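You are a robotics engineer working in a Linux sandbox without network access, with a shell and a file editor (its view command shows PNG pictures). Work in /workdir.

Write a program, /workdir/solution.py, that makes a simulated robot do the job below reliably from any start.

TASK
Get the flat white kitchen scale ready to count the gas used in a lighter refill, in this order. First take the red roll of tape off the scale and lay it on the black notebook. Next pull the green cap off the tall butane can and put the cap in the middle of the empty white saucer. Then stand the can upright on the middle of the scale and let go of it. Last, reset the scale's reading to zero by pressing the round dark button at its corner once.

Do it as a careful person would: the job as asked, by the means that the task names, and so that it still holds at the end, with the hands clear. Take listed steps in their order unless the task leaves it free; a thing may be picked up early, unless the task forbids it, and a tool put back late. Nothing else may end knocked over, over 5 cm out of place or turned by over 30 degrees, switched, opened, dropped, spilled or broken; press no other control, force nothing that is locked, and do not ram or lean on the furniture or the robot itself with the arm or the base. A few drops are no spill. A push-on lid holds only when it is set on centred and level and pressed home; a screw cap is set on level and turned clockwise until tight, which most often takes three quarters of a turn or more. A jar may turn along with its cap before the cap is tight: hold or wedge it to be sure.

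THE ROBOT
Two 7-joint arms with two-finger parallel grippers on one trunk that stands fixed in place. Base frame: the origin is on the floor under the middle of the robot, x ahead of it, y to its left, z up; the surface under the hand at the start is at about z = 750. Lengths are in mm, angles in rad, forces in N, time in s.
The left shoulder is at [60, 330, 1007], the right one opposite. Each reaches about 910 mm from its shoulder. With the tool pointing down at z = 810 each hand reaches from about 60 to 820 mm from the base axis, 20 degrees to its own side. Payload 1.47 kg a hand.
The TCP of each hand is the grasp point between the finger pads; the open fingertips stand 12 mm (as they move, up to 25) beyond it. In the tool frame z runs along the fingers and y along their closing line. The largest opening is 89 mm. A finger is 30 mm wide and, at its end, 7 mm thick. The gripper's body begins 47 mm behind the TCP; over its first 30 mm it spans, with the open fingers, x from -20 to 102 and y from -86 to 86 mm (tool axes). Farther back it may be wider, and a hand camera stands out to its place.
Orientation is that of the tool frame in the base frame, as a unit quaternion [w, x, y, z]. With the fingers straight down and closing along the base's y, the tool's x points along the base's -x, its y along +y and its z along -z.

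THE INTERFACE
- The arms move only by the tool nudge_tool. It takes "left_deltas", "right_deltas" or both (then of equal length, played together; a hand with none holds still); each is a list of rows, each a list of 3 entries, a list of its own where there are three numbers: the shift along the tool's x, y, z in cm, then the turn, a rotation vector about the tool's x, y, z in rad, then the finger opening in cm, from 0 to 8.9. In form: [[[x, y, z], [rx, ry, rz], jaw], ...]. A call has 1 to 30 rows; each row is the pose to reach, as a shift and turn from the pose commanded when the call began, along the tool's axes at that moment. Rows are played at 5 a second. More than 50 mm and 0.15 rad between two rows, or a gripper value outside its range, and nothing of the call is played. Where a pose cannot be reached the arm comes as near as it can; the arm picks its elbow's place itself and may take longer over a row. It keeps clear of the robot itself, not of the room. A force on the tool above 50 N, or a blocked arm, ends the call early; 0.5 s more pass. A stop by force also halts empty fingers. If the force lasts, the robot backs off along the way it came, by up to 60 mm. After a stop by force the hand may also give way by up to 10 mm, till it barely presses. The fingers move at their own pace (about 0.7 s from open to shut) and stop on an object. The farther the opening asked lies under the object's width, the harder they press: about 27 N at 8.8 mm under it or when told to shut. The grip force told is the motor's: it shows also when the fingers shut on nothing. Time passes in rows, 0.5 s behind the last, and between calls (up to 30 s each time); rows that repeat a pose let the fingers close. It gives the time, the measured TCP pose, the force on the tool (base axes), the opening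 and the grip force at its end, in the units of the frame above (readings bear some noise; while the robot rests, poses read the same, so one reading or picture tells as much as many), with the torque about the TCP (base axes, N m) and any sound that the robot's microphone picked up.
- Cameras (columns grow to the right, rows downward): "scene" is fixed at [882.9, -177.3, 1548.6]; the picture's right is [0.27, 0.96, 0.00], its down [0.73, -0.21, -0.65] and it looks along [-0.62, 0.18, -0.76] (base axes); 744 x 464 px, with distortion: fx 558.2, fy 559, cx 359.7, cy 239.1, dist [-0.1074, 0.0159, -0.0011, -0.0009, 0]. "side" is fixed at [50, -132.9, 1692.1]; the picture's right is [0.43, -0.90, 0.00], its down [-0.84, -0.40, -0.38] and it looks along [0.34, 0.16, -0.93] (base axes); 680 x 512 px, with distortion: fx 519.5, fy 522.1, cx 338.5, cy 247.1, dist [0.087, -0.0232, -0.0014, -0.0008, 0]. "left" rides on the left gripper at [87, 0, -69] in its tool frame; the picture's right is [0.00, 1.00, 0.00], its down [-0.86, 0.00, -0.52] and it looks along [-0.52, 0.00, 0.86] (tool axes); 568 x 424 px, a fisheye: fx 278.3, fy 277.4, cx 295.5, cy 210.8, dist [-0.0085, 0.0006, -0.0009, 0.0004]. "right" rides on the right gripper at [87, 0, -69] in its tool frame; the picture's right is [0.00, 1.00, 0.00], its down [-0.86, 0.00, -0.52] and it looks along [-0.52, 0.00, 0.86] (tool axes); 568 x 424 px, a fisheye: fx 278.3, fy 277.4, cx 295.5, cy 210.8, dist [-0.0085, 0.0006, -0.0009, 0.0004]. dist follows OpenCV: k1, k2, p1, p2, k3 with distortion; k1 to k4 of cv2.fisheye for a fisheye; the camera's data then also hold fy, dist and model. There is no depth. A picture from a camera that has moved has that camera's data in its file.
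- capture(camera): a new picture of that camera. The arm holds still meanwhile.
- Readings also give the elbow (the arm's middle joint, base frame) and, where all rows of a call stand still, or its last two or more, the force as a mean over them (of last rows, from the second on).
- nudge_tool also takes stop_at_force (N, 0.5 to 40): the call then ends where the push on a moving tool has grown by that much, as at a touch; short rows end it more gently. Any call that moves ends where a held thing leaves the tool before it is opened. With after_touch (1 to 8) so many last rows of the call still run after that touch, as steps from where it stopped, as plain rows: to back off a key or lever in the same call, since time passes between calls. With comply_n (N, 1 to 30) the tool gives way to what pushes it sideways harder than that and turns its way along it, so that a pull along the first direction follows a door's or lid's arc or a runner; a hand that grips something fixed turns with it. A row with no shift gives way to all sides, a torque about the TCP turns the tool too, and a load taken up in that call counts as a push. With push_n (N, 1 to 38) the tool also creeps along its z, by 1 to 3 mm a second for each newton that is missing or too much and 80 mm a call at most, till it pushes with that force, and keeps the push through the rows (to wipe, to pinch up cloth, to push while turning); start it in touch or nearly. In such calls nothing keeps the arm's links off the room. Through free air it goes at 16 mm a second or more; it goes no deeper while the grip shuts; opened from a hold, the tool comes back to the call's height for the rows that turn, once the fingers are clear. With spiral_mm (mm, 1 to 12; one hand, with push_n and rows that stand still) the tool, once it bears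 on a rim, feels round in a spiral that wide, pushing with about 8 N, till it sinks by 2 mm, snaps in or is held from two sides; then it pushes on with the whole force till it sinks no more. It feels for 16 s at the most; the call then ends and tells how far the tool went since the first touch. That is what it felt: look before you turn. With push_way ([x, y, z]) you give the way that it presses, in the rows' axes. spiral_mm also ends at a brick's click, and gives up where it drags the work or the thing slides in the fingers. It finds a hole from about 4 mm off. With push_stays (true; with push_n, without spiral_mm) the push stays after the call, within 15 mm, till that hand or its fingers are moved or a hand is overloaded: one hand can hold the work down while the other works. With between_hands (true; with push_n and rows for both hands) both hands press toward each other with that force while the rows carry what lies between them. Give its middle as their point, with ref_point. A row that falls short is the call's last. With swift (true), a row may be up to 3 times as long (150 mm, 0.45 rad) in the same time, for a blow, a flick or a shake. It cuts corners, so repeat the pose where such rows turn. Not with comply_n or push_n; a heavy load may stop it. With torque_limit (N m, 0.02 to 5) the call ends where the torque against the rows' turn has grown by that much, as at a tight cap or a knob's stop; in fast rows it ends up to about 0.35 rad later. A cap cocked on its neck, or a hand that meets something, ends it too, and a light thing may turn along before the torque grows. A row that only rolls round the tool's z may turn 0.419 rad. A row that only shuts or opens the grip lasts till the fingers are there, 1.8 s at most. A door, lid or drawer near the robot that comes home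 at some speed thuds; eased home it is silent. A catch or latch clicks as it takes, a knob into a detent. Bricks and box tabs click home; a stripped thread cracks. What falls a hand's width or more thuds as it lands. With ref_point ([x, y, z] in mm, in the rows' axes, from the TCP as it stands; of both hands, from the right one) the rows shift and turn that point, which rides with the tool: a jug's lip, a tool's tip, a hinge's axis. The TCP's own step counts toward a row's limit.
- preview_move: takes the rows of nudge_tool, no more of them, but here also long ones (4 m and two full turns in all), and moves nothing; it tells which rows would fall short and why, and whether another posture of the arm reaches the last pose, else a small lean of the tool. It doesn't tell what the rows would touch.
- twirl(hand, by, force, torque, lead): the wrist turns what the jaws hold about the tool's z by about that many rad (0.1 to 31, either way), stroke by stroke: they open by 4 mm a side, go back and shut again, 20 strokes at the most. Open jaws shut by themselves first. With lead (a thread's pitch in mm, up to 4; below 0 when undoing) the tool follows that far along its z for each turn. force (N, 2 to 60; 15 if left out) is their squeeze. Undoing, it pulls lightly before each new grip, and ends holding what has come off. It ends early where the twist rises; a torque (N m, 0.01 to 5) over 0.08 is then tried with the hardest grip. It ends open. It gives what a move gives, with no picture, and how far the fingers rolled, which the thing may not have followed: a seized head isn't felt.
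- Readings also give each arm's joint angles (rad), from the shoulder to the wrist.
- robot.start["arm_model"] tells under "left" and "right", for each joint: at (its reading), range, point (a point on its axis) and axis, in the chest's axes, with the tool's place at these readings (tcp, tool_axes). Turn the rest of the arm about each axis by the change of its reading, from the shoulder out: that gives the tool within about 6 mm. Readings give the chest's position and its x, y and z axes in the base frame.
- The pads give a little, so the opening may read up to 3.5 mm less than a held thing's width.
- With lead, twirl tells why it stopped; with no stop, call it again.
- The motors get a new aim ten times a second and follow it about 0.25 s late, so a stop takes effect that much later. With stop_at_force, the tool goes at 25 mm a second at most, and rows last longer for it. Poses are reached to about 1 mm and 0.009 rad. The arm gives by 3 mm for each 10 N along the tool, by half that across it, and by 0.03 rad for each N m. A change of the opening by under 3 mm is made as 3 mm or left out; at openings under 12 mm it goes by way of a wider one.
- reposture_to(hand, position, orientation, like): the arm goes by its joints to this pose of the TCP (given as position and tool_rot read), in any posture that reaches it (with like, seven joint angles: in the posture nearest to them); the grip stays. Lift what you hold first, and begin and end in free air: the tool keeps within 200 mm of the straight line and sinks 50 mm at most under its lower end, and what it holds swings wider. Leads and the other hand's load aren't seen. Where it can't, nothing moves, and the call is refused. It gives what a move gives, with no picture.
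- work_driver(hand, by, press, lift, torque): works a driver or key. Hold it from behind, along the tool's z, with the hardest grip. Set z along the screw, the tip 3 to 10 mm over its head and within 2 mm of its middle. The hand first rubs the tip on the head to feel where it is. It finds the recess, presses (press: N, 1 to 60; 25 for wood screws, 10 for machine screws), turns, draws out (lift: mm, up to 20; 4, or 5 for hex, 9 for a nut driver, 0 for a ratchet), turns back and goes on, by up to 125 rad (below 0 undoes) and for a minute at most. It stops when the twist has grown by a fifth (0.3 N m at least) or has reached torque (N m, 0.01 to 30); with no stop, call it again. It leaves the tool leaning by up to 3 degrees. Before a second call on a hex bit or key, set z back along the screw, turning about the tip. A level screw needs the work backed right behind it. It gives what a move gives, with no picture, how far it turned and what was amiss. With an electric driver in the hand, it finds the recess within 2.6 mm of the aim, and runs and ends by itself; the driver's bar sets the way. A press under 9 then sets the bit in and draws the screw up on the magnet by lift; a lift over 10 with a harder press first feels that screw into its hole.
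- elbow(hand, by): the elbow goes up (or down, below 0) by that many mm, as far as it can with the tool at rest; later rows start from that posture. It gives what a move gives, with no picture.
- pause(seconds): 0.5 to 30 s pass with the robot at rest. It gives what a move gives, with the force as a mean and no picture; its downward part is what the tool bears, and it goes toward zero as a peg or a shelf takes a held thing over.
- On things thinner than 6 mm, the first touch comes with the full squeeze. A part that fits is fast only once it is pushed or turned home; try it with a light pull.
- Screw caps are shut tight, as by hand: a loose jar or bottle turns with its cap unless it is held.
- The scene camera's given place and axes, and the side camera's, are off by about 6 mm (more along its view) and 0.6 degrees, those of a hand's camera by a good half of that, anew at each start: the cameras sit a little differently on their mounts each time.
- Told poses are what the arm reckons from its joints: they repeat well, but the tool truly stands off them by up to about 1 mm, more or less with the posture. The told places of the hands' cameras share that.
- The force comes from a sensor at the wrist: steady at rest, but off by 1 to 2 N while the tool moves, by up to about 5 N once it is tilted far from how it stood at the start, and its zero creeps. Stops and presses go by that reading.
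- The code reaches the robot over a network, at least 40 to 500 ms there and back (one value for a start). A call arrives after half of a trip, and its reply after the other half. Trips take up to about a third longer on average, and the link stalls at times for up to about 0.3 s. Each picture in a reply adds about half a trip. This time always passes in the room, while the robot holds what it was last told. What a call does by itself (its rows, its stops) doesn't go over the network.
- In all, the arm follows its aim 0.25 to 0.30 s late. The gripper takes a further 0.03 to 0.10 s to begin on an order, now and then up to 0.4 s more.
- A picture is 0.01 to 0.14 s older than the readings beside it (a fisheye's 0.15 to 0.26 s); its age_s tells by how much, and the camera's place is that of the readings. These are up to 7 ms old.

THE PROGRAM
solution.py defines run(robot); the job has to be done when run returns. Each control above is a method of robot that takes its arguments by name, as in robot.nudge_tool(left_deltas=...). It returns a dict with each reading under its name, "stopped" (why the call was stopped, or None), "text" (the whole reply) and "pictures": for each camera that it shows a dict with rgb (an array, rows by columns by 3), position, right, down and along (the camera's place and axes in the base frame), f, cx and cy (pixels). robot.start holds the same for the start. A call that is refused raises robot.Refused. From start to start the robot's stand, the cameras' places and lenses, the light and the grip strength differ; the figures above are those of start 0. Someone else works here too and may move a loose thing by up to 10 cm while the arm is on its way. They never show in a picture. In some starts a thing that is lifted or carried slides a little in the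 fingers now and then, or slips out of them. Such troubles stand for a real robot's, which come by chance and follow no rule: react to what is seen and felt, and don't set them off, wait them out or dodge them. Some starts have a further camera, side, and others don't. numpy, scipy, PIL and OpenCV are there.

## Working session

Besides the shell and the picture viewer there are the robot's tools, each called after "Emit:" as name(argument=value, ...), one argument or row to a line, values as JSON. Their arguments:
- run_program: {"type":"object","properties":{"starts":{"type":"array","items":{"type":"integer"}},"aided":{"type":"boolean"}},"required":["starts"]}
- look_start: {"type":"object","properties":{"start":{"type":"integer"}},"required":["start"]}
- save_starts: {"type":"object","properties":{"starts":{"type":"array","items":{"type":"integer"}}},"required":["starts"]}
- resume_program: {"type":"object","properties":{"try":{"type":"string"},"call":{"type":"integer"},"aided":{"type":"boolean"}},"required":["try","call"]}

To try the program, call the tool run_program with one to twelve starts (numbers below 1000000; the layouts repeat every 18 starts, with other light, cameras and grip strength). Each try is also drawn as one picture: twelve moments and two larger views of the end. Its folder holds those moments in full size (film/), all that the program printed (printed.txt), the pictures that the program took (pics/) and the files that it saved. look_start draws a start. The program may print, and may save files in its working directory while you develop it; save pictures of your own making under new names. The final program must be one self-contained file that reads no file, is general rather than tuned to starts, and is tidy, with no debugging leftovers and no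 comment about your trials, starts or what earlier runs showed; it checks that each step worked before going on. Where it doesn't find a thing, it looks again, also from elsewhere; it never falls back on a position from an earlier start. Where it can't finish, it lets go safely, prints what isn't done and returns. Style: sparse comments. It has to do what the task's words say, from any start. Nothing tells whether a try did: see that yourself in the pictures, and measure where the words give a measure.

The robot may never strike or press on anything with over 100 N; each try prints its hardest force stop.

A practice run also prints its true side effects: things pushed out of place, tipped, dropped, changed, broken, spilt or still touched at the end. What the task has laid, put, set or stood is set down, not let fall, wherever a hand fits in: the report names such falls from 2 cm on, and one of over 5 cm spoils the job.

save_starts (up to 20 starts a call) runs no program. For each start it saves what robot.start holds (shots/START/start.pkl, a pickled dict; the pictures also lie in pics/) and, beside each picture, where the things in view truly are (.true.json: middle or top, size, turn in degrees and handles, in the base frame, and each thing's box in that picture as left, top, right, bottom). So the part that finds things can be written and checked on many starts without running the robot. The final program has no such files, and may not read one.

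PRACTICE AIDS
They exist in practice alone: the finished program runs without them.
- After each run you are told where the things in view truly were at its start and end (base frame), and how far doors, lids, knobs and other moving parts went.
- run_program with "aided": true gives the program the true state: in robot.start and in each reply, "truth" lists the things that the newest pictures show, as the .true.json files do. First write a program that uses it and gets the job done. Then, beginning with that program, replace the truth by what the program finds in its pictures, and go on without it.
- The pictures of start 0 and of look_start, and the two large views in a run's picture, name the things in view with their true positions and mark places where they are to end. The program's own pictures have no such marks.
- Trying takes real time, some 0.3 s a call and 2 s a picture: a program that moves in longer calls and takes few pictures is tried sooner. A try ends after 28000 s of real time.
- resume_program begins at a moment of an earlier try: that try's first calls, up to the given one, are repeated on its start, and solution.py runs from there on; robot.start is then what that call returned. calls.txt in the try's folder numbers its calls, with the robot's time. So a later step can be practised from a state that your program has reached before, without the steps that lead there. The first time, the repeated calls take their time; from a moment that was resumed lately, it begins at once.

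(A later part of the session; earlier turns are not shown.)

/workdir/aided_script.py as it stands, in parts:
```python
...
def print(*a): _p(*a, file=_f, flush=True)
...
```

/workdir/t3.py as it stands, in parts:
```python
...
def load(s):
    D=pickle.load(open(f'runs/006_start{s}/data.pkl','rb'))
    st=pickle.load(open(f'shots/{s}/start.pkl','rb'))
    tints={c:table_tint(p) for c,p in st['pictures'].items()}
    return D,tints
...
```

View /workdir/runs/007_start0/film.png

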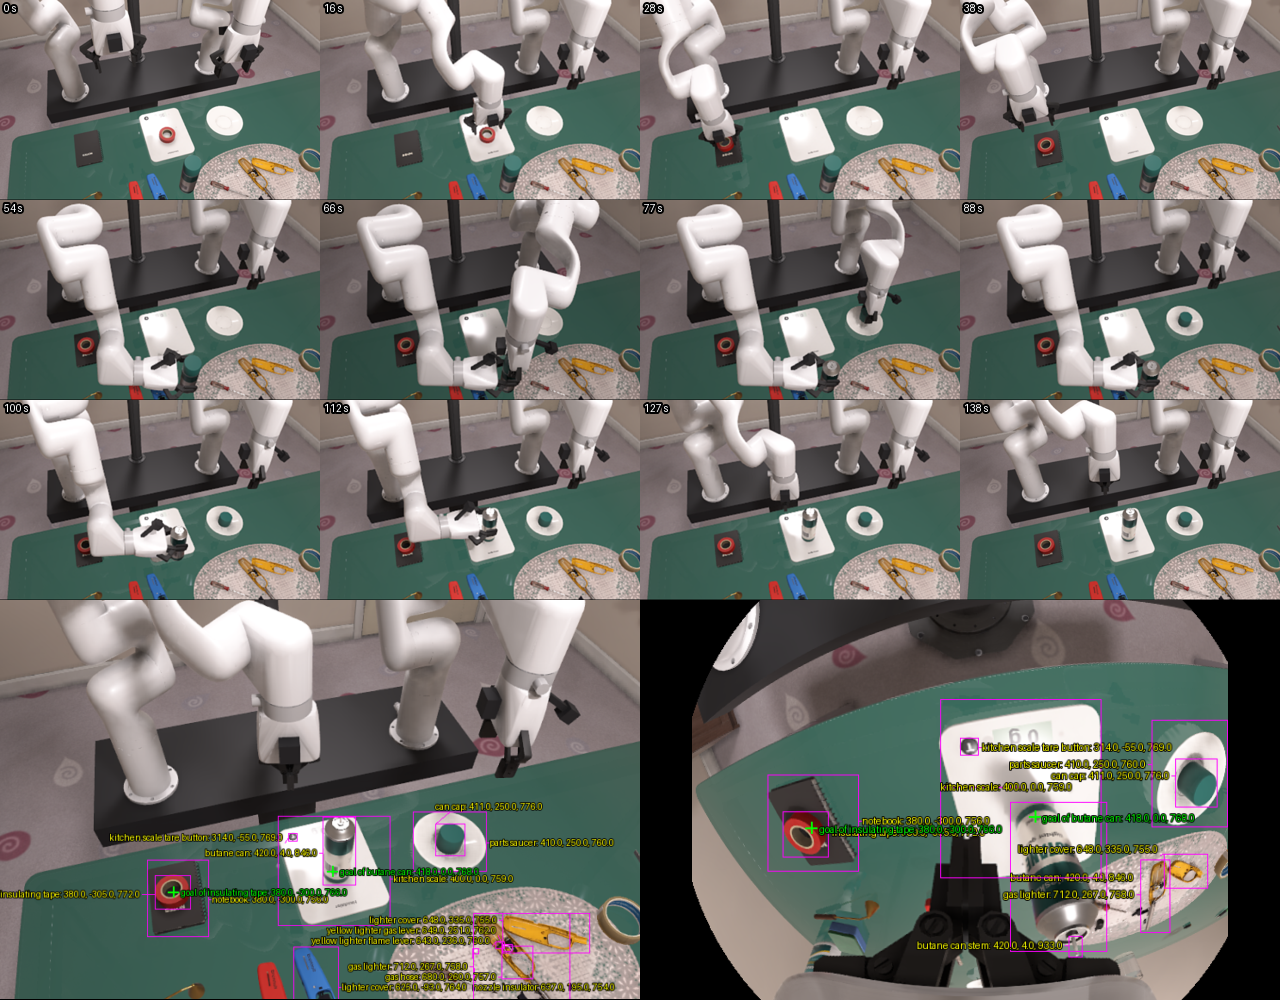

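Emit:
run_program(
  starts=[1,2,3,4,5,6,7,8,9,10,11,12],
  aided=true,
)

```text
start 1: the program ran to its end; ended at 91 s after 71 calls; force stops 0; side effects: none; picture: runs/008_start1/film.png
truly, at the start (base frame, mm): insulating tape middle [418.0, 100.0, 777.0], turned -90.0 degrees; notebook middle [380.0, -200.0, 756.0], turned -90.0 degrees; butane can middle [619.0, 108.0, 828.0], turned -90.0 degrees; kitchen scale pan top [418.0, 100.0, 768.0], turned -90.0 degrees; kitchen scale tare button middle [314.0, 45.0, 769.0], slid to -0.0 (shut 0.0, open 2.0); can cap middle [618.0, 107.0, 911.0], turned -90.0 degrees; lighter cover middle [635.0, -66.0, 764.0], turned -4.0 degrees; parts saucer middle [410.0, 350.0, 760.0], turned -90.0 degrees; candle snuffer middle [586.0, -266.0, 766.0], turned -78.0 degrees; lighter cover middle [625.0, 7.0, 764.0], turned 3.0 degrees; kitchen scale middle [400.0, 100.0, 759.0], turned -90.0 degrees; gas lighter middle [692.0, -70.0, 757.0], turned -4.0 degrees; lighter trigger middle [658.0, -65.0, 759.0], turned -90.0 degrees; gas lighter middle [681.0, 10.0, 757.0], turned 3.0 degrees; lighter trigger middle [648.0, 11.0, 759.0], turned -90.0 degrees; lighter collar middle [706.0, -78.0, 759.0], turned -1.0 degrees
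truly, at the end (base frame, mm): insulating tape middle [379.0, -204.0, 772.0], turned -90.0 degrees; notebook middle [380.0, -200.0, 756.0], turned -90.0 degrees; butane can middle [621.0, 108.0, 828.0], turned -90.0 degrees; kitchen scale pan top [418.0, 100.0, 768.0], turned -90.0 degrees; kitchen scale tare button middle [314.0, 45.0, 769.0], slid to -0.0 (shut 0.0, open 2.0); can cap middle [621.0, 106.0, 911.0], turned -90.0 degrees; lighter cover middle [635.0, -66.0, 764.0], turned -4.0 degrees; lighter cover middle [625.0, 7.0, 764.0], turned 3.0 degrees; lighter trigger middle [658.0, -65.0, 759.0], turned -90.0 degrees; gas lighter middle [681.0, 10.0, 757.0], turned 3.0 degrees; gas lighter middle [692.0, -70.0, 757.0], turned -4.0 degrees; lighter trigger middle [648.0, 11.0, 759.0], turned -90.0 degrees; small screwdriver middle [675.0, 243.0, 758.0], turned 51.0 degrees; lighter collar middle [697.0, 4.0, 759.0], turned 6.0 degrees; lighter collar middle [706.0, -78.0, 759.0], turned -1.0 degrees; lighter collar middle [740.0, 234.0, 759.0], turned -174.0 degrees
truly, parts that move: kitchen scale tare button slides from 0 (shut) to 2 (open) mm: -0 at the start, -0 to -0 on the way, -0 at the end; yellow lighter flame lever turns from -14 (shut) to 14 (open) degrees: 0 at the start, 0 to 0 on the way, 0 at the end; yellow lighter gas lever slides from 0 (shut) to 4 (open) mm: -0 at the start, -0 to -0 on the way, -0 at the end
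Stopped: the cap does not come off. Not done: put the cap in the saucer; stand the can on the scale; zero the scale

start 2: the program ran to its end; ended at 152 s after 115 calls; force stops 0; side effects: none; picture: runs/008_start2/film.png
truly, at the start (base frame, mm): insulating tape middle [418.0, 50.0, 777.0], turned -90.0 degrees; notebook middle [380.0, -250.0, 756.0], turned -90.0 degrees; butane can middle [619.0, 58.0, 828.0], turned -90.0 degrees; kitchen scale pan top [418.0, 50.0, 768.0], turned -90.0 degrees; kitchen scale tare button middle [314.0, -5.0, 769.0], slid to -0.0 (shut 0.0, open 2.0); can cap middle [618.0, 57.0, 911.0], turned -90.0 degrees; kitchen scale middle [400.0, 50.0, 759.0], turned -90.0 degrees; parts saucer middle [410.0, 300.0, 760.0], turned -90.0 degrees
truly, at the end (base frame, mm): insulating tape middle [382.0, -253.0, 772.0], turned -89.0 degrees; notebook middle [380.0, -250.0, 756.0], turned -90.0 degrees; butane can middle [415.0, 54.0, 846.0], turned -78.0 degrees; kitchen scale pan top [418.0, 50.0, 768.0], turned -90.0 degrees; kitchen scale tare button middle [314.0, -5.0, 769.0], slid to -0.0 (shut 0.0, open 2.0); butane can stem middle [415.0, 54.0, 933.0], slid to -0.0 (shut 0.0, open 3.0); kitchen scale middle [400.0, 50.0, 759.0], turned -90.0 degrees; can cap middle [412.0, 300.0, 776.0], turned -85.0 degrees; parts saucer middle [411.0, 299.0, 760.0], turned -90.0 degrees; yellow lighter flame lever middle [643.0, 286.0, 760.0], turned to 0.0 degrees (shut -14.0, open 14.0); yellow lighter gas lever middle [649.0, 301.0, 762.0], slid to -0.0 (shut 0.0, open 4.0); lighter cover middle [648.0, 384.0, 755.0], turned 58.0 degrees; nozzle insulator middle [637.0, 245.0, 754.0], turned -62.0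 degrees; lighter cover middle [625.0, -43.0, 764.0], turned 3.0 degrees; gas lighter middle [713.0, 317.0, 758.0], turned 12.0 degrees; gas hose middle [680.0, 310.0, 757.0]
truly, parts that move: kitchen scale tare button slides from 0 (shut) to 2 (open) mm: -0 at the start, -0 to -0 on the way, -0 at the end; yellow lighter flame lever turns from -14 (shut) to 14 (open) degrees: 0 at the start, 0 to 0 on the way, 0 at the end; yellow lighter gas lever slides from 0 (shut) to 4 (open) mm: -0 at the start, -0 to -0 on the way, -0 at the end; butane can stem slides from 0 (shut) to 3 (open) mm: -0 at the start, -0 to -0 on the way, -0 at the end
Done: the scale bears the open can and reads zero.

start 3: the program ran to its end; ended at 157 s after 94 calls; force stops 0; side effects: none; picture: runs/008_start3/film.png
truly, at the start (base frame, mm): insulating tape middle [418.0, 0.0, 777.0], turned -90.0 degrees; notebook middle [380.0, -300.0, 756.0], turned -90.0 degrees; butane can middle [619.0, 8.0, 828.0], turned -90.0 degrees; kitchen scale pan top [418.0, 0.0, 768.0], turned -90.0 degrees; kitchen scale tare button middle [314.0, -55.0, 769.0], slid to -0.0 (shut 0.0, open 2.0); can cap middle [618.0, 7.0, 911.0], turned -90.0 degrees; parts saucer middle [410.0, 250.0, 760.0], turned -90.0 degrees; kitchen scale middle [400.0, 0.0, 759.0], turned -90.0 degrees; small screwdriver middle [675.0, 143.0, 758.0], turned 51.0 degrees; yellow lighter flame lever middle [643.0, 236.0, 760.0], turned to 0.0 degrees (shut -14.0, open 14.0)
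truly, at the end (base frame, mm): insulating tape middle [377.0, -303.0, 772.0], turned -90.0 degrees; notebook middle [380.0, -300.0, 756.0], turned -90.0 degrees; butane can middle [416.0, 2.0, 846.0], turned -80.0 degrees; kitchen scale pan top [418.0, 0.0, 768.0], turned -90.0 degrees; kitchen scale tare button middle [314.0, -55.0, 769.0], slid to -0.0 (shut 0.0, open 2.0); butane can stem middle [416.0, 2.0, 933.0], slid to -0.0 (shut 0.0, open 3.0); kitchen scale middle [400.0, 0.0, 759.0], turned -90.0 degrees; can cap middle [410.0, 252.0, 776.0], turned -90.0 degrees; parts saucer middle [410.0, 250.0, 760.0], turned -90.0 degrees; yellow lighter flame lever middle [643.0, 236.0, 760.0], turned to 0.0 degrees (shut -14.0, open 14.0); yellow lighter gas lever middle [649.0, 251.0, 762.0], slid to -0.0 (shut 0.0, open 4.0); lighter cover middle [648.0, 335.0, 755.0], turned 58.0 degrees; lighter cover middle [625.0, -93.0, 764.0], turned 3.0 degrees; gas lighter middle [712.0, 267.0, 758.0], turned 12.0 degrees; gas hose middle [680.0, 261.0, 757.0]; ignition wire middle [686.0, 265.0, 761.0]
truly, parts that move: kitchen scale tare button slides from 0 (shut) to 2 (open) mm: -0 at the start, -0 to -0 on the way, -0 at the end; yellow lighter flame lever turns from -14 (shut) to 14 (open) degrees: 0 at the start, 0 to 0 on the way, 0 at the end; yellow lighter gas lever slides from 0 (shut) to 4 (open) mm: -0 at the start, -0 to -0 on the way, -0 at the end; butane can stem slides from 0 (shut) to 3 (open) mm: -0 at the start, -0 to -0 on the way, -0 at the end
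Done: the scale bears the open can and reads zero.

start 4: the program ran to its end; ended at 114 s after 95 calls; force stops 0; side effects: none; picture: runs/008_start4/film.png
truly, at the start (base frame, mm): insulating tape middle [418.0, 100.0, 777.0], turned -90.0 degrees; notebook middle [380.0, -200.0, 756.0], turned -90.0 degrees; butane can middle [619.0, 108.0, 828.0], turned -90.0 degrees; kitchen scale pan top [418.0, 100.0, 768.0], turned -90.0 degrees; kitchen scale tare button middle [314.0, 45.0, 769.0], slid to -0.0 (shut 0.0, open 2.0); can cap middle [618.0, 107.0, 911.0], turned -90.0 degrees; kitchen scale middle [400.0, 100.0, 759.0], turned -90.0 degrees; parts saucer middle [410.0, 350.0, 760.0], turned -90.0 degrees; lighter cover middle [635.0, -67.0, 764.0], turned -4.0 degrees; lighter cover middle [625.0, 7.0, 764.0], turned 3.0 degrees; candle snuffer middle [586.0, -267.0, 766.0], turned -78.0 degrees; gas lighter middle [692.0, -70.0, 757.0], turned -4.0 degrees; lighter trigger middle [658.0, -66.0, 759.0], turned -90.0 degrees; gas lighter middle [681.0, 10.0, 757.0], turned 3.0 degrees; lighter trigger middle [648.0, 11.0, 759.0], turned -90.0 degrees
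truly, at the end (base frame, mm): insulating tape middle [381.0, -203.0, 772.0], turned -90.0 degrees; notebook middle [380.0, -200.0, 756.0], turned -90.0 degrees; butane can middle [422.0, 104.0, 846.0], turned -78.0 degrees; kitchen scale pan top [418.0, 100.0, 768.0], turned -90.0 degrees; kitchen scale tare button middle [314.0, 45.0, 769.0], slid to -0.0 (shut 0.0, open 2.0); butane can stem middle [422.0, 104.0, 933.0], slid to -0.0 (shut 0.0, open 3.0); kitchen scale middle [400.0, 100.0, 759.0], turned -90.0 degrees; can cap middle [410.0, 351.0, 776.0], turned -88.0 degrees; parts saucer middle [410.0, 350.0, 760.0], turned -90.0 degrees; yellow lighter flame lever middle [643.0, 336.0, 760.0], turned to 0.0 degrees (shut -14.0, open 14.0); yellow lighter gas lever middle [649.0, 351.0, 762.0], slid to -0.0 (shut 0.0, open 4.0); lighter cover middle [648.0, 434.0, 755.0], turned 58.0 degrees; nozzle insulator middle [637.0, 295.0, 754.0], turned -62.0 degrees; yellow lighter igniter button middle [658.0, 363.0, 760.0], slid to -0.0 (shut 0.0, open 4.0); lighter cover middle [625.0, 7.0, 764.0], turned 3.0 degrees; gas lighter middle [713.0, 367.0, 758.0], turned 12.0 degrees
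truly, parts that move: kitchen scale tare button slides from 0 (shut) to 2 (open) mm: -0 at the start, -0 to -0 on the way, -0 at the end; yellow lighter flame lever turns from -14 (shut) to 14 (open) degrees: 0 at the start, 0 to 0 on the way, 0 at the end; yellow lighter gas lever slides from 0 (shut) to 4 (open) mm: -0 at the start, -0 to -0 on the way, -0 at the end; yellow lighter igniter button slides from 0 (shut) to 4 (open) mm: -0 at the start, -0 to -0 on the way, -0 at the end; butane can stem slides from 0 (shut) to 3 (open) mm: -0 at the start, -0 to -0 on the way, -0 at the end
Done: the scale bears the open can and reads zero.

start 5: the program ran to its end; ended at 137 s after 76 calls; force stops 0; side effects: none; picture: runs/008_start5/film.png
truly, at the start (base frame, mm): insulating tape middle [418.0, 50.0, 777.0], turned -90.0 degrees; notebook middle [380.0, -250.0, 756.0], turned -90.0 degrees; butane can middle [619.0, 58.0, 828.0], turned -90.0 degrees; kitchen scale pan top [418.0, 50.0, 768.0], turned -90.0 degrees; kitchen scale tare button middle [314.0, -5.0, 769.0], slid to -0.0 (shut 0.0, open 2.0); can cap middle [618.0, 57.0, 911.0], turned -90.0 degrees; parts saucer middle [410.0, 300.0, 760.0], turned -90.0 degrees; kitchen scale middle [400.0, 50.0, 759.0], turned -90.0 degrees; nozzle insulator middle [637.0, 245.0, 754.0], turned -62.0 degrees; small screwdriver middle [675.0, 193.0, 758.0], turned 51.0 degrees; yellow lighter flame lever middle [643.0, 286.0, 760.0], turned to 0.0 degrees (shut -14.0, open 14.0); yellow lighter gas lever middle [649.0, 301.0, 762.0], slid to -0.0 (shut 0.0, open 4.0); gas lighter middle [713.0, 317.0, 758.0], turned 12.0 degrees; gas hose middle [680.0, 310.0, 757.0]; ignition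 wire middle [686.0, 315.0, 761.0]; lighter cover middle [648.0, 384.0, 755.0], turned 58.0 degrees
truly, at the end (base frame, mm): insulating tape middle [378.0, -254.0, 772.0], turned -90.0 degrees; notebook middle [380.0, -250.0, 756.0], turned -90.0 degrees; butane can middle [619.0, 58.0, 829.0], turned -90.0 degrees; kitchen scale pan top [418.0, 50.0, 768.0], turned -90.0 degrees; kitchen scale tare button middle [314.0, -5.0, 769.0], slid to -0.0 (shut 0.0, open 2.0); can cap middle [618.0, 57.0, 911.0], turned -90.0 degrees; lighter cover middle [635.0, -117.0, 764.0], turned -4.0 degrees; lighter cover middle [625.0, -43.0, 764.0], turned 3.0 degrees; gas lighter middle [681.0, -40.0, 757.0], turned 3.0 degrees; lighter trigger middle [658.0, -116.0, 759.0], turned -90.0 degrees; gas lighter middle [692.0, -120.0, 757.0], turned -4.0 degrees; lighter trigger middle [648.0, -39.0, 759.0], turned -90.0 degrees; small screwdriver middle [675.0, 193.0, 758.0], turned 51.0 degrees; lighter collar middle [697.0, -46.0, 759.0], turned 5.0 degrees; lighter collar middle [706.0, -128.0, 759.0], turned -2.0 degrees; lighter collar middle [740.0, 184.0, 759.0], turned -174.0 degrees
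truly, parts that move: kitchen scale tare button slides from 0 (shut) to 2 (open) mm: -0 at the start, -0 to -0 on the way, -0 at the end; yellow lighter flame lever turns from -14 (shut) to 14 (open) degrees: 0 at the start, 0 to 0 on the way, 0 at the end; yellow lighter gas lever slides from 0 (shut) to 4 (open) mm: -0 at the start, -0 to -0 on the way, -0 at the end
Stopped: the cap does not come off. Not done: put the cap in the saucer; stand the can on the scale; zero the scale

start 6: the program ran to its end; ended at 154 s after 109 calls; force stops 0; side effects: none; picture: runs/008_start6/film.png
truly, at the start (base frame, mm): insulating tape middle [418.0, 0.0, 777.0], turned -90.0 degrees; notebook middle [380.0, -300.0, 756.0], turned -90.0 degrees; butane can middle [619.0, 8.0, 828.0], turned -90.0 degrees; kitchen scale pan top [418.0, 0.0, 768.0], turned -90.0 degrees; kitchen scale tare button middle [314.0, -55.0, 769.0], slid to -0.0 (shut 0.0, open 2.0); can cap middle [618.0, 7.0, 911.0], turned -90.0 degrees; parts saucer middle [410.0, 250.0, 760.0], turned -90.0 degrees; kitchen scale middle [400.0, 0.0, 759.0], turned -90.0 degrees; nozzle insulator middle [637.0, 195.0, 754.0], turned -62.0 degrees; small screwdriver middle [675.0, 143.0, 758.0], turned 51.0 degrees; yellow lighter flame lever middle [643.0, 236.0, 760.0], turned to 0.0 degrees (shut -14.0, open 14.0); yellow lighter gas lever middle [649.0, 251.0, 762.0], slid to -0.0 (shut 0.0, open 4.0); lighter cover middle [635.0, -167.0, 764.0], turned -4.0 degrees; yellow lighter igniter button middle [658.0, 263.0, 760.0], slid to -0.0 (shut 0.0, open 4.0); lighter cover middle [625.0, -93.0, 764.0], turned 3.0 degrees; gas lighter middle [712.0, 267.0, 758.0], turned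 12.0 degrees
truly, at the end (base frame, mm): insulating tape middle [379.0, -302.0, 772.0], turned -90.0 degrees; notebook middle [380.0, -300.0, 756.0], turned -90.0 degrees; butane can middle [416.0, 6.0, 846.0], turned -80.0 degrees; kitchen scale pan top [418.0, 0.0, 768.0], turned -90.0 degrees; kitchen scale tare button middle [314.0, -55.0, 769.0], slid to -0.0 (shut 0.0, open 2.0); butane can stem middle [416.0, 6.0, 933.0], slid to -0.0 (shut 0.0, open 3.0); kitchen scale middle [400.0, 0.0, 759.0], turned -90.0 degrees; can cap middle [412.0, 255.0, 776.0], turned -91.0 degrees; parts saucer middle [410.0, 250.0, 760.0], turned -90.0 degrees; yellow lighter flame lever middle [643.0, 236.0, 760.0], turned to 0.0 degrees (shut -14.0, open 14.0); yellow lighter gas lever middle [649.0, 251.0, 762.0], slid to -0.0 (shut 0.0, open 4.0); lighter cover middle [648.0, 334.0, 755.0], turned 58.0 degrees; nozzle insulator middle [637.0, 195.0, 754.0], turned -62.0 degrees; yellow lighter igniter button middle [658.0, 263.0, 760.0], slid to -0.0 (shut 0.0, open 4.0); lighter cover middle [625.0, -93.0, 764.0], turned 3.0 degrees; gas lighter middle [712.0, 267.0, 758.0], turned 12.0 degrees
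truly, parts that move: kitchen scale tare button slides from 0 (shut) to 2 (open) mm: -0 at the start, -0 to -0 on the way, -0 at the end; yellow lighter flame lever turns from -14 (shut) to 14 (open) degrees: 0 at the start, 0 to 0 on the way, 0 at the end; yellow lighter gas lever slides from 0 (shut) to 4 (open) mm: -0 at the start, -0 to -0 on the way, -0 at the end; yellow lighter igniter button slides from 0 (shut) to 4 (open) mm: -0 at the start, -0 to -0 on the way, -0 at the end; butane can stem slides from 0 (shut) to 3 (open) mm: -0 at the start, -0 to -0 on the way, -0 at the end
Done: the scale bears the open can and reads zero.

start 7: the program ran to its end; ended at 101 s after 71 calls; force stops 0; side effects: none; picture: runs/008_start7/film.png
truly, at the start (base frame, mm): insulating tape middle [418.0, 100.0, 777.0], turned -90.0 degrees; notebook middle [380.0, -200.0, 756.0], turned -90.0 degrees; butane can middle [619.0, 108.0, 828.0], turned -90.0 degrees; kitchen scale pan top [418.0, 100.0, 768.0], turned -90.0 degrees; kitchen scale tare button middle [314.0, 45.0, 769.0], slid to -0.0 (shut 0.0, open 2.0); parts saucer middle [410.0, 350.0, 760.0], turned -90.0 degrees; can cap middle [618.0, 107.0, 911.0], turned -90.0 degrees; kitchen scale middle [400.0, 100.0, 759.0], turned -90.0 degrees; yellow lighter flame lever middle [643.0, 336.0, 760.0], turned to 0.0 degrees (shut -14.0, open 14.0); yellow lighter gas lever middle [649.0, 351.0, 762.0], slid to -0.0 (shut 0.0, open 4.0); small screwdriver middle [675.0, 243.0, 758.0], turned 51.0 degrees; lighter cover middle [625.0, 7.0, 764.0], turned 3.0 degrees; lighter cover middle [635.0, -67.0, 764.0], turned -4.0 degrees
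truly, at the end (base frame, mm): insulating tape middle [378.0, -203.0, 772.0], turned -90.0 degrees; notebook middle [380.0, -200.0, 756.0], turned -90.0 degrees; butane can middle [619.0, 107.0, 828.0], turned -90.0 degrees; kitchen scale pan top [418.0, 100.0, 768.0], turned -90.0 degrees; kitchen scale tare button middle [314.0, 45.0, 769.0], slid to -0.0 (shut 0.0, open 2.0); can cap middle [618.0, 106.0, 911.0], turned -90.0 degrees; lighter cover middle [635.0, -67.0, 764.0], turned -4.0 degrees; lighter cover middle [625.0, 7.0, 764.0], turned 3.0 degrees; lighter trigger middle [658.0, -66.0, 759.0], turned -90.0 degrees; gas lighter middle [692.0, -70.0, 757.0], turned -4.0 degrees; gas lighter middle [681.0, 10.0, 757.0], turned 3.0 degrees; lighter trigger middle [648.0, 11.0, 759.0], turned -90.0 degrees; small screwdriver middle [675.0, 243.0, 758.0], turned 51.0 degrees; lighter collar middle [697.0, 4.0, 759.0], turned 5.0 degrees; lighter collar middle [706.0, -78.0, 759.0], turned -2.0 degrees; lighter collar middle [740.0, 234.0, 759.0], turned -174.0 degrees
truly, parts that move: kitchen scale tare button slides from 0 (shut) to 2 (open) mm: -0 at the start, -0 to -0 on the way, -0 at the end; yellow lighter flame lever turns from -14 (shut) to 14 (open) degrees: 0 at the start, 0 to 0 on the way, 0 at the end; yellow lighter gas lever slides from 0 (shut) to 4 (open) mm: -0 at the start, -0 to -0 on the way, -0 at the end
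Stopped: the cap does not come off. Not done: put the cap in the saucer; stand the can on the scale; zero the scale

start 8: the program ran to its end; ended at 148 s after 99 calls; force stops 0; side effects: none; picture: runs/008_start8/film.png
truly, at the start (base frame, mm): insulating tape middle [418.0, 50.0, 777.0], turned -90.0 degrees; notebook middle [380.0, -250.0, 756.0], turned -90.0 degrees; butane can middle [619.0, 58.0, 828.0], turned -90.0 degrees; kitchen scale pan top [418.0, 50.0, 768.0], turned -90.0 degrees; kitchen scale tare button middle [314.0, -5.0, 769.0], slid to -0.0 (shut 0.0, open 2.0); can cap middle [618.0, 57.0, 911.0], turned -90.0 degrees; parts saucer middle [410.0, 300.0, 760.0], turned -90.0 degrees; kitchen scale middle [400.0, 50.0, 759.0], turned -90.0 degrees; yellow lighter flame lever middle [643.0, 286.0, 760.0], turned to 0.0 degrees (shut -14.0, open 14.0); small screwdriver middle [675.0, 193.0, 758.0], turned 51.0 degrees; yellow lighter gas lever middle [649.0, 301.0, 762.0], slid to -0.0 (shut 0.0, open 4.0); lighter cover middle [635.0, -117.0, 764.0], turned -4.0 degrees; lighter cover middle [625.0, -43.0, 764.0], turned 3.0 degrees; gas lighter middle [713.0, 317.0, 758.0], turned 12.0 degrees; gas hose middle [680.0, 310.0, 757.0]; lighter cover middle [648.0, 384.0, 755.0], turned 58.0 degrees
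truly, at the end (base frame, mm): insulating tape middle [379.0, -255.0, 772.0], turned -90.0 degrees; notebook middle [380.0, -250.0, 756.0], turned -90.0 degrees; butane can middle [415.0, 54.0, 846.0], turned -78.0 degrees; kitchen scale pan top [418.0, 50.0, 768.0], turned -90.0 degrees; kitchen scale tare button middle [314.0, -5.0, 769.0], slid to -0.0 (shut 0.0, open 2.0); butane can stem middle [415.0, 54.0, 933.0], slid to -0.0 (shut 0.0, open 3.0); kitchen scale middle [400.0, 50.0, 759.0], turned -90.0 degrees; can cap middle [410.0, 300.0, 776.0], turned -90.0 degrees; parts saucer middle [410.0, 300.0, 760.0], turned -90.0 degrees; yellow lighter flame lever middle [643.0, 286.0, 760.0], turned to 0.0 degrees (shut -14.0, open 14.0); yellow lighter gas lever middle [649.0, 301.0, 762.0], slid to -0.0 (shut 0.0, open 4.0); lighter cover middle [648.0, 384.0, 755.0], turned 58.0 degrees; lighter cover middle [625.0, -43.0, 764.0], turned 3.0 degrees; gas lighter middle [713.0, 317.0, 758.0], turned 12.0 degrees; gas hose middle [680.0, 310.0, 757.0]; ignition wire middle [686.0, 315.0, 761.0]
truly, parts that move: kitchen scale tare button slides from 0 (shut) to 2 (open) mm: -0 at the start, -0 to -0 on the way, -0 at the end; yellow lighter flame lever turns from -14 (shut) to 14 (open) degrees: 0 at the start, 0 to 0 on the way, 0 at the end; yellow lighter gas lever slides from 0 (shut) to 4 (open) mm: -0 at the start, -0 to -0 on the way, -0 at the end; butane can stem slides from 0 (shut) to 3 (open) mm: -0 at the start, -0 to -0 on the way, -0 at the end
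Done: the scale bears the open can and reads zero.

start 9: the program ran to its end; ended at 105 s after 74 calls; force stops 0; side effects: none; picture: runs/008_start9/film.png
truly, at the start (base frame, mm): insulating tape middle [418.0, 0.0, 777.0], turned -90.0 degrees; notebook middle [380.0, -300.0, 756.0], turned -90.0 degrees; butane can middle [619.0, 8.0, 828.0], turned -90.0 degrees; kitchen scale pan top [418.0, 0.0, 768.0], turned -90.0 degrees; kitchen scale tare button middle [314.0, -55.0, 769.0], slid to -0.0 (shut 0.0, open 2.0); can cap middle [618.0, 7.0, 911.0], turned -90.0 degrees; parts saucer middle [410.0, 250.0, 760.0], turned -90.0 degrees; kitchen scale middle [400.0, 0.0, 759.0], turned -90.0 degrees; lighter cover middle [625.0, -93.0, 764.0], turned 3.0 degrees; lighter cover middle [635.0, -167.0, 764.0], turned -4.0 degrees; gas lighter middle [681.0, -90.0, 757.0], turned 3.0 degrees; gas lighter middle [692.0, -170.0, 757.0], turned -4.0 degrees; lighter trigger middle [648.0, -89.0, 759.0], turned -90.0 degrees; lighter trigger middle [658.0, -166.0, 759.0], turned -90.0 degrees; small screwdriver middle [675.0, 143.0, 758.0], turned 51.0 degrees; lighter collar middle [697.0, -96.0, 759.0], turned 5.0 degrees
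truly, at the end (base frame, mm): insulating tape middle [379.0, -303.0, 772.0], turned -90.0 degrees; notebook middle [380.0, -300.0, 756.0], turned -90.0 degrees; butane can middle [619.0, 8.0, 828.0], turned -90.0 degrees; kitchen scale pan top [418.0, 0.0, 768.0], turned -90.0 degrees; kitchen scale tare button middle [314.0, -55.0, 769.0], slid to -0.0 (shut 0.0, open 2.0); can cap middle [618.0, 7.0, 911.0], turned -90.0 degrees; lighter cover middle [625.0, -93.0, 764.0], turned 3.0 degrees; lighter cover middle [635.0, -167.0, 764.0], turned -4.0 degrees; gas lighter middle [681.0, -90.0, 757.0], turned 3.0 degrees; lighter trigger middle [648.0, -89.0, 759.0], turned -90.0 degrees; lighter trigger middle [658.0, -166.0, 759.0], turned -90.0 degrees; gas lighter middle [692.0, -170.0, 757.0], turned -4.0 degrees; small screwdriver middle [675.0, 143.0, 758.0], turned 51.0 degrees; lighter collar middle [697.0, -96.0, 759.0], turned 5.0 degrees; lighter collar middle [706.0, -178.0, 759.0], turned -2.0 degrees; lighter collar middle [740.0, 134.0, 759.0], turned -174.0 degrees
truly, parts that move: kitchen scale tare button slides from 0 (shut) to 2 (open) mm: -0 at the start, -0 to -0 on the way, -0 at the end; yellow lighter flame lever turns from -14 (shut) to 14 (open) degrees: 0 at the start, 0 to 0 on the way, 0 at the end; yellow lighter gas lever slides from 0 (shut) to 4 (open) mm: -0 at the start, -0 to -0 on the way, -0 at the end
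Stopped: the cap does not come off. Not done: put the cap in the saucer; stand the can on the scale; zero the scale

start 10: the program ran to its end; ended at 119 s after 97 calls; force stops 0; side effects: none; picture: runs/008_start10/film.png
truly, at the start (base frame, mm): insulating tape middle [418.0, 100.0, 777.0], turned -90.0 degrees; notebook middle [380.0, -200.0, 756.0], turned -90.0 degrees; butane can middle [619.0, 108.0, 828.0], turned -90.0 degrees; kitchen scale pan top [418.0, 100.0, 768.0], turned -90.0 degrees; kitchen scale tare button middle [314.0, 45.0, 769.0], slid to -0.0 (shut 0.0, open 2.0); can cap middle [618.0, 107.0, 911.0], turned -90.0 degrees; lighter cover middle [635.0, -67.0, 764.0], turned -4.0 degrees; candle snuffer middle [586.0, -267.0, 766.0], turned -78.0 degrees; lighter cover middle [625.0, 7.0, 764.0], turned 3.0 degrees; gas lighter middle [692.0, -70.0, 757.0], turned -4.0 degrees; lighter trigger middle [658.0, -66.0, 759.0], turned -90.0 degrees; parts saucer middle [410.0, 350.0, 760.0], turned -90.0 degrees; kitchen scale middle [400.0, 100.0, 759.0], turned -90.0 degrees; gas lighter middle [681.0, 10.0, 757.0], turned 3.0 degrees; lighter trigger middle [648.0, 11.0, 759.0], turned -90.0 degrees; lighter collar middle [706.0, -78.0, 759.0], turned -2.0 degrees
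truly, at the end (base frame, mm): insulating tape middle [381.0, -204.0, 772.0], turned -90.0 degrees; notebook middle [380.0, -200.0, 756.0], turned -90.0 degrees; butane can middle [416.0, 101.0, 846.0], turned -78.0 degrees; kitchen scale pan top [418.0, 100.0, 768.0], turned -90.0 degrees; kitchen scale tare button middle [314.0, 45.0, 769.0], slid to -0.0 (shut 0.0, open 2.0); butane can stem middle [416.0, 101.0, 933.0], slid to -0.0 (shut 0.0, open 3.0); kitchen scale middle [400.0, 100.0, 759.0], turned -90.0 degrees; can cap middle [410.0, 350.0, 776.0], turned -90.0 degrees; parts saucer middle [410.0, 350.0, 760.0], turned -90.0 degrees; yellow lighter flame lever middle [643.0, 336.0, 760.0], turned to 0.0 degrees (shut -14.0, open 14.0); yellow lighter gas lever middle [649.0, 351.0, 762.0], slid to -0.0 (shut 0.0, open 4.0); lighter cover middle [648.0, 434.0, 755.0], turned 58.0 degrees; yellow lighter igniter button middle [658.0, 363.0, 760.0], slid to -0.0 (shut 0.0, open 4.0); lighter cover middle [625.0, 7.0, 764.0], turned 3.0 degrees; gas lighter middle [713.0, 367.0, 758.0], turned 12.0 degrees; gas hose middle [680.0, 360.0, 757.0]
truly, parts that move: kitchen scale tare button slides from 0 (shut) to 2 (open) mm: -0 at the start, -0 to -0 on the way, -0 at the end; yellow lighter flame lever turns from -14 (shut) to 14 (open) degrees: 0 at the start, 0 to 0 on the way, 0 at the end; yellow lighter gas lever slides from 0 (shut) to 4 (open) mm: -0 at the start, -0 to -0 on the way, -0 at the end; yellow lighter igniter button slides from 0 (shut) to 4 (open) mm: -0 at the start, -0 to -0 on the way, -0 at the end; butane can stem slides from 0 (shut) to 3 (open) mm: -0 at the start, -0 to -0 on the way, -0 at the end
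Done: the scale bears the open can and reads zero.

start 11: the program ran to its end; ended at 136 s after 95 calls; force stops 0; side effects: none; picture: runs/008_start11/film.png
truly, at the start (base frame, mm): insulating tape middle [418.0, 50.0, 777.0], turned -90.0 degrees; notebook middle [380.0, -250.0, 756.0], turned -90.0 degrees; butane can middle [619.0, 58.0, 828.0], turned -90.0 degrees; kitchen scale pan top [418.0, 50.0, 768.0], turned -90.0 degrees; kitchen scale tare button middle [314.0, -5.0, 769.0], slid to -0.0 (shut 0.0, open 2.0); can cap middle [618.0, 57.0, 911.0], turned -90.0 degrees; kitchen scale middle [400.0, 50.0, 759.0], turned -90.0 degrees; lighter cover middle [625.0, -43.0, 764.0], turned 3.0 degrees; lighter cover middle [635.0, -117.0, 764.0], turned -4.0 degrees; gas lighter middle [681.0, -40.0, 757.0], turned 3.0 degrees; gas lighter middle [692.0, -120.0, 757.0], turned -4.0 degrees; lighter trigger middle [648.0, -39.0, 759.0], turned -90.0 degrees; lighter trigger middle [658.0, -116.0, 759.0], turned -90.0 degrees; parts saucer middle [410.0, 300.0, 760.0], turned -90.0 degrees; lighter collar middle [697.0, -46.0, 759.0], turned 5.0 degrees; lighter collar middle [706.0, -128.0, 759.0], turned -2.0 degrees
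truly, at the end (base frame, mm): insulating tape middle [379.0, -251.0, 772.0], turned -90.0 degrees; notebook middle [380.0, -250.0, 756.0], turned -90.0 degrees; butane can middle [421.0, 51.0, 846.0], turned -79.0 degrees; kitchen scale pan top [418.0, 50.0, 768.0], turned -90.0 degrees; kitchen scale tare button middle [314.0, -5.0, 769.0], slid to -0.0 (shut 0.0, open 2.0); butane can stem middle [421.0, 51.0, 933.0], slid to -0.0 (shut 0.0, open 3.0); kitchen scale middle [400.0, 50.0, 759.0], turned -90.0 degrees; can cap middle [411.0, 302.0, 776.0], turned -88.0 degrees; parts saucer middle [411.0, 301.0, 760.0], turned -90.0 degrees; yellow lighter flame lever middle [643.0, 286.0, 760.0], turned to 0.0 degrees (shut -14.0, open 14.0); yellow lighter gas lever middle [649.0, 301.0, 762.0], slid to -0.0 (shut 0.0, open 4.0); lighter cover middle [648.0, 384.0, 755.0], turned 58.0 degrees; lighter cover middle [625.0, -43.0, 764.0], turned 3.0 degrees; gas lighter middle [712.0, 317.0, 758.0], turned 12.0 degrees; gas hose middle [680.0, 310.0, 757.0]; ignition wire middle [686.0, 315.0, 761.0]
truly, parts that move: kitchen scale tare button slides from 0 (shut) to 2 (open) mm: -0 at the start, -0 to -0 on the way, -0 at the end; yellow lighter gas lever slides from 0 (shut) to 4 (open) mm: -0 at the start, -0 to -0 on the way, -0 at the end; yellow lighter flame lever turns from -14 (shut) to 14 (open) degrees: 0 at the start, 0 to 0 on the way, 0 at the end; butane can stem slides from 0 (shut) to 3 (open) mm: -0 at the start, -0 to -0 on the way, -0 at the end
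Done: the scale bears the open can and reads zero.

start 12: the program ran to its end; ended at 34 s after 36 calls; force stops 0; side effects: none; picture: runs/008_start12/film.png
truly, at the start (base frame, mm): insulating tape middle [418.0, 100.0, 777.0], turned -90.0 degrees; notebook middle [380.0, -200.0, 756.0], turned -90.0 degrees; butane can middle [619.0, 108.0, 828.0], turned -90.0 degrees; kitchen scale pan top [418.0, 100.0, 768.0], turned -90.0 degrees; kitchen scale tare button middle [314.0, 45.0, 769.0], slid to -0.0 (shut 0.0, open 2.0); parts saucer middle [410.0, 350.0, 760.0], turned -90.0 degrees; can cap middle [618.0, 107.0, 911.0], turned -90.0 degrees; lighter cover middle [635.0, -66.0, 764.0], turned -4.0 degrees; candle snuffer middle [586.0, -266.0, 766.0], turned -78.0 degrees; nozzle insulator middle [637.0, 295.0, 754.0], turned -62.0 degrees; gas lighter middle [692.0, -70.0, 757.0], turned -4.0 degrees; lighter cover middle [648.0, 435.0, 755.0], turned 58.0 degrees; lighter cover middle [625.0, 7.0, 764.0], turned 3.0 degrees; lighter trigger middle [658.0, -65.0, 759.0], turned -90.0 degrees; gas lighter middle [712.0, 367.0, 758.0], turned 12.0 degrees; ignition wire middle [686.0, 365.0, 761.0]
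truly, at the end (base frame, mm): insulating tape middle [418.0, 100.0, 777.0], turned -90.0 degrees; notebook middle [380.0, -200.0, 756.0], turned -90.0 degrees; butane can middle [619.0, 108.0, 828.0], turned -90.0 degrees; kitchen scale pan top [418.0, 100.0, 768.0], turned -90.0 degrees; kitchen scale tare button middle [314.0, 45.0, 769.0], slid to -0.0 (shut 0.0, open 2.0); kitchen scale middle [400.0, 100.0, 759.0], turned -90.0 degrees; can cap middle [618.0, 107.0, 911.0], turned -90.0 degrees; lighter cover middle [625.0, 7.0, 764.0], turned 3.0 degrees; gas lighter middle [681.0, 10.0, 757.0], turned 3.0 degrees; lighter trigger middle [648.0, 11.0, 759.0], turned -90.0 degrees; lighter cover middle [635.0, -66.0, 764.0], turned -4.0 degrees; parts saucer middle [410.0, 350.0, 760.0], turned -90.0 degrees; gas lighter middle [692.0, -70.0, 757.0], turned -4.0 degrees; lighter trigger middle [658.0, -65.0, 759.0], turned -90.0 degrees; lighter collar middle [697.0, 4.0, 759.0], turned 6.0 degrees; small screwdriver middle [675.0, 243.0, 758.0], turned 51.0 degrees
truly, parts that move: kitchen scale tare button slides from 0 (shut) to 2 (open) mm: -0 at the start, -0 to -0 on the way, -0 at the end
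Stopped: the tape could not be put in its place. Not done: lay the tape on the notebook; put the cap in the saucer; stand the can on the scale; zero the scale
```

```bash
cd /workdir && cat > lg.sh <<'E'
#!/bin/bash
# lg.sh rundir from-pattern nlines
sed 's/ q \[[^]]*\]//; s/stopped in row/SIR/; s/ F \[/ F[/; s/capture {.camera.: /cam /; s/  */ /g' /workdir/runs/$1/log.txt | awk -v p="$2" '$0~p{f=1} f' | head -${3:-40} | cut -c1-170
E
chmod +x lg.sh; ./lg.sh 008_start12 "^" 26; echo ------; ./lg.sh 008_start1 "jaw 40" 22; echo -----; for s in 5 7 9; do grep -A40 "jaw 40" runs/008_start$s/log.txt | grep "fit can" | head -5; done
```

```text
 fit fingers 0.82 [ 468. 344.7 1041.3] 
 fit fingers 0.85 [ 466.8 -153.7 1047.7] 
 fit scale 0.96 [400.4 101.6 750. ] -0.3
 fit notebook 0.82 [ 379.4 -202.4 750. ] -0.6
 fit saucer 0.61 [411.6 351.6 750. ] 
 fit tape 0.80 [418.4 102.2 765. ] 
 fit tape 0.80 [418. 100.2 768. ] 
 fit can 0.65 [621.2 109.5 748.4] 
 fit can 0.65 [619.6 107.9 750. ] 
#1 t=5.9 left 22 rows jaw 89 -> [ 451.2 352.1 1034.8] F[0.3 0.2 0.2] w 88.8 0.1 
== move_tape
#2 cam 'right'}
 fit notebook 0.83 [ 379.4 -202.4 750. ] -0.4
#3 cam 'right'}
 fit tape 0.78 [418.3 102.7 764.1] 
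 fit tape 0.78 [417.9 100.1 768. ] 
== pick_up right tape 23.0 []
 free_heading 180.0
#4 t=9.4 right 10 rows jaw 89 -> [427.1 54.7 869.7] F[-0.2 -0.1 -0.3] w 88.8 0.0 
#5 cam 'right'}
 fit tape 0.76 [417.2 100.2 768.1] 
 fit tape 0.76 [417.3 100.2 768. ] 
#6 t=10.8 right 3 rows jaw 89 {'stop_at_force': 6} -> [427. 54.5 869. ] F[-0.1 0. 0. ] w 88.8 0.1 
== let_go
#7 t=11.7 right 1 rows jaw 89 -> [427.1 54.5 869.1] F[ 0. 0. -0.1] w 88.8 0.1 
#8 t=12.7 right 2 rows jaw 89 -> [427.1 54.7 887.4] F[ 0.1 -0.3 -0.3] w 88.8 0.2 
------
#32 t=49.1 right 1 rows jaw 40 -> [620.1 110.3 850.2] F[-1. -0.4 0.5] w 51.2 27.6 
#33 cam 'right'}
 fit can 0.63 [621.3 107.1 752.1] 
#34 t=53.1 left 10 rows jaw 89 -> [621.7 107.4 978.5] F[0.1 0.3 0.2] w 88.8 0.0 
#35 cam 'right'}
 fit can 0.48 [620.7 111.8 695.7] 
#36 t=55.5 left 3 rows jaw 89 -> [620.5 111.4 898.6] F[0.4 0.3 0.2] w 88.8 0.0 
#37 t=57.1 left 1 rows jaw 89 {'stop_at_force': 6} -> [620.4 111.1 884.5] F[-0.1 0. 0.7] w 88.8 0.0 SIR 1 (left hand): the force on the tool changed by as much as was ask
== let_go
#38 t=58.0 left 1 rows jaw 89 -> [620.4 111.1 884.5] F[ 0.2 -0.1 0.5] w 88.8 0.1 
#39 t=59.0 left 2 rows jaw 89 -> [620.6 111.2 943.8] F[ 0.1 0.1 -0.5] w 88.8 0.0 
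== pull_cap
#40 cam 'right'}
 fit can 0.46 [622.6 113.4 692.6] 
#41 t=60.4 left 1 rows jaw 89 -> [622.1 113.5 917.9] F[ 0. 0.2 -0.1] w 88.8 0.2 
#42 cam 'right'}
 fit can 0.45 [620.9 107.9 707.7] 
#43 t=61.6 left 1 rows jaw 89 -> [621.2 107.4 910.4] F[-0.1 0.2 -0.2] w 88.8 0.0 
#44 t=63.7 left 1 rows jaw 89 {'stop_at_force': 6} -> [621.2 107.9 884.5] F[0.3 0.1 0.9] w 88.8 0.1 SIR 1 (left hand): the force on the tool changed by as much as was ask
== let_go
#45 t=65.4 left 1 rows jaw 89 -> [621.4 107.9 884.5] F[0.2 0.4 1.9] w 88.8 0.0 
#46 t=66.4 left 2 rows jaw 89 -> [620.2 108.4 943. ] F[ 0.1 0. -0.5] w 88.8 0.1 
-----
     fit can 0.70 [618.8  57.3 750.4] 
     fit can 0.49 [619.1  56.4 714.3] 
     fit can 0.48 [618.8  56.7 714.3] 
     fit can 0.47 [618.7  57.6 712. ] 
     fit can 0.49 [618.9  61.1 696.7] 
     fit can 0.61 [616.3 107.6 750.6] 
     fit can 0.47 [616.6 107.7 712.2] 
     fit can 0.47 [617.1 108.4 708.9] 
     fit can 0.47 [617.3 107.  712.2] 
     fit can 0.47 [617.1 107.6 709.7] 
     fit can 0.69 [616.1   8.  748.6] 
     fit can 0.42 [616.    7.6 706.3] 
     fit can 0.44 [615.9   7.5 707.6] 
     fit can 0.40 [616.    7.1 711.8] 
     fit can 0.43 [616.1   7.4 707.2] 
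```

```bash
cd /workdir && grep "^#.*rows" runs/008_start12/log.txt | head -5 | cut -c1-220; head -c 1500 runs/008_start12/calls.txt; python - <<'E'
import pickle
st=pickle.load(open('/workdir/shots/12/start.pkl','rb'))
for h in('left','right'): print(st[h+'_position'],st[h+'_joint angles'],st[h+'_elbow'],st[h+'_tool_rot'],st['arm_model'][h]['range'])
E
```

```text
#1 t=5.9 left 22 rows jaw 89  -> [ 451.2  352.1 1034.8] F [0.3 0.2 0.2] w 88.8 0.1 q [-2.5 -1.9  0.4  2.   1.4  2.7  3.1]  
#4 t=9.4 right 10 rows jaw 89  -> [427.1  54.7 869.7] F [-0.2 -0.1 -0.3] w 88.8 0.0 q [ 3.  -0.6 -2.   1.9 -0.6  1.1 -1.9]  
#6 t=10.8 right 3 rows jaw 89 {'stop_at_force': 6} -> [427.   54.5 869. ] F [-0.1  0.   0. ] w 88.8 0.1 q [ 3.  -0.6 -2.   1.9 -0.6  1.1 -1.9]  
#7 t=11.7 right 1 rows jaw 89  -> [427.1  54.5 869.1] F [ 0.   0.  -0.1] w 88.8 0.1 q [ 3.  -0.6 -2.   1.9 -0.6  1.1 -1.9]  
#8 t=12.7 right 2 rows jaw 89  -> [427.1  54.7 887.4] F [ 0.1 -0.3 -0.3] w 88.8 0.2 q [ 3.  -0.6 -2.   1.9 -0.6  1.1 -1.9]  
1 5.9 s nudge_tool
2 6.1 s capture
3 6.5 s capture
4 9.4 s nudge_tool
5 9.6 s capture
6 10.8 s nudge_tool
7 11.7 s nudge_tool
8 12.7 s nudge_tool
9 12.9 s capture
10 13.4 s capture
11 14.7 s nudge_tool
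12 15.0 s capture
13 16.3 s nudge_tool
14 17.2 s nudge_tool
15 18.1 s nudge_tool
16 18.4 s capture
17 18.8 s capture
18 20.1 s nudge_tool
19 20.3 s capture
20 21.6 s nudge_tool
21 22.5 s nudge_tool
22 23.6 s nudge_tool
23 23.8 s capture
24 24.2 s capture
25 25.6 s nudge_tool
26 25.8 s capture
27 27.1 s nudge_tool
28 28.0 s nudge_tool
29 28.9 s nudge_tool
30 29.2 s capture
31 29.6 s capture
32 30.9 s nudge_tool
33 31.1 s capture
34 32.4 s nudge_tool
35 33.3 s nudge_tool
36 34.3 s nudge_tool
[464.6, 342.7, 1043.6] [-1.009, -0.396, 0.822, 2.073, 0.293, 1.356, 2.85] [50.1, 242.1, 1290.9] [0.0, 0.0, 1.0, 0.0] [[-3.05433, 3.05433], [-2.02458, 2.05949], [-3.05433, 3.05433], [-0.05236, 3.15905], [-3.05433, 3.05433], [-1.65806, 3.10669], [-3.05433, 3.05433]]
[467.7, -149.1, 1045.2] [1.785, -0.37, -1.176, 1.929, -0.347, 1.374, -2.436] [126.0, -405.0, 1286.9] [0.0, 0.0, 1.0, 0.0] [[-3.05433, 3.05433], [-2.02458, 2.05949], [-3.05433, 3.05433], [-0.05236, 3.15905], [-3.05433, 3.05433], [-1.65806, 3.10669], [-3.05433, 3.05433]]
```

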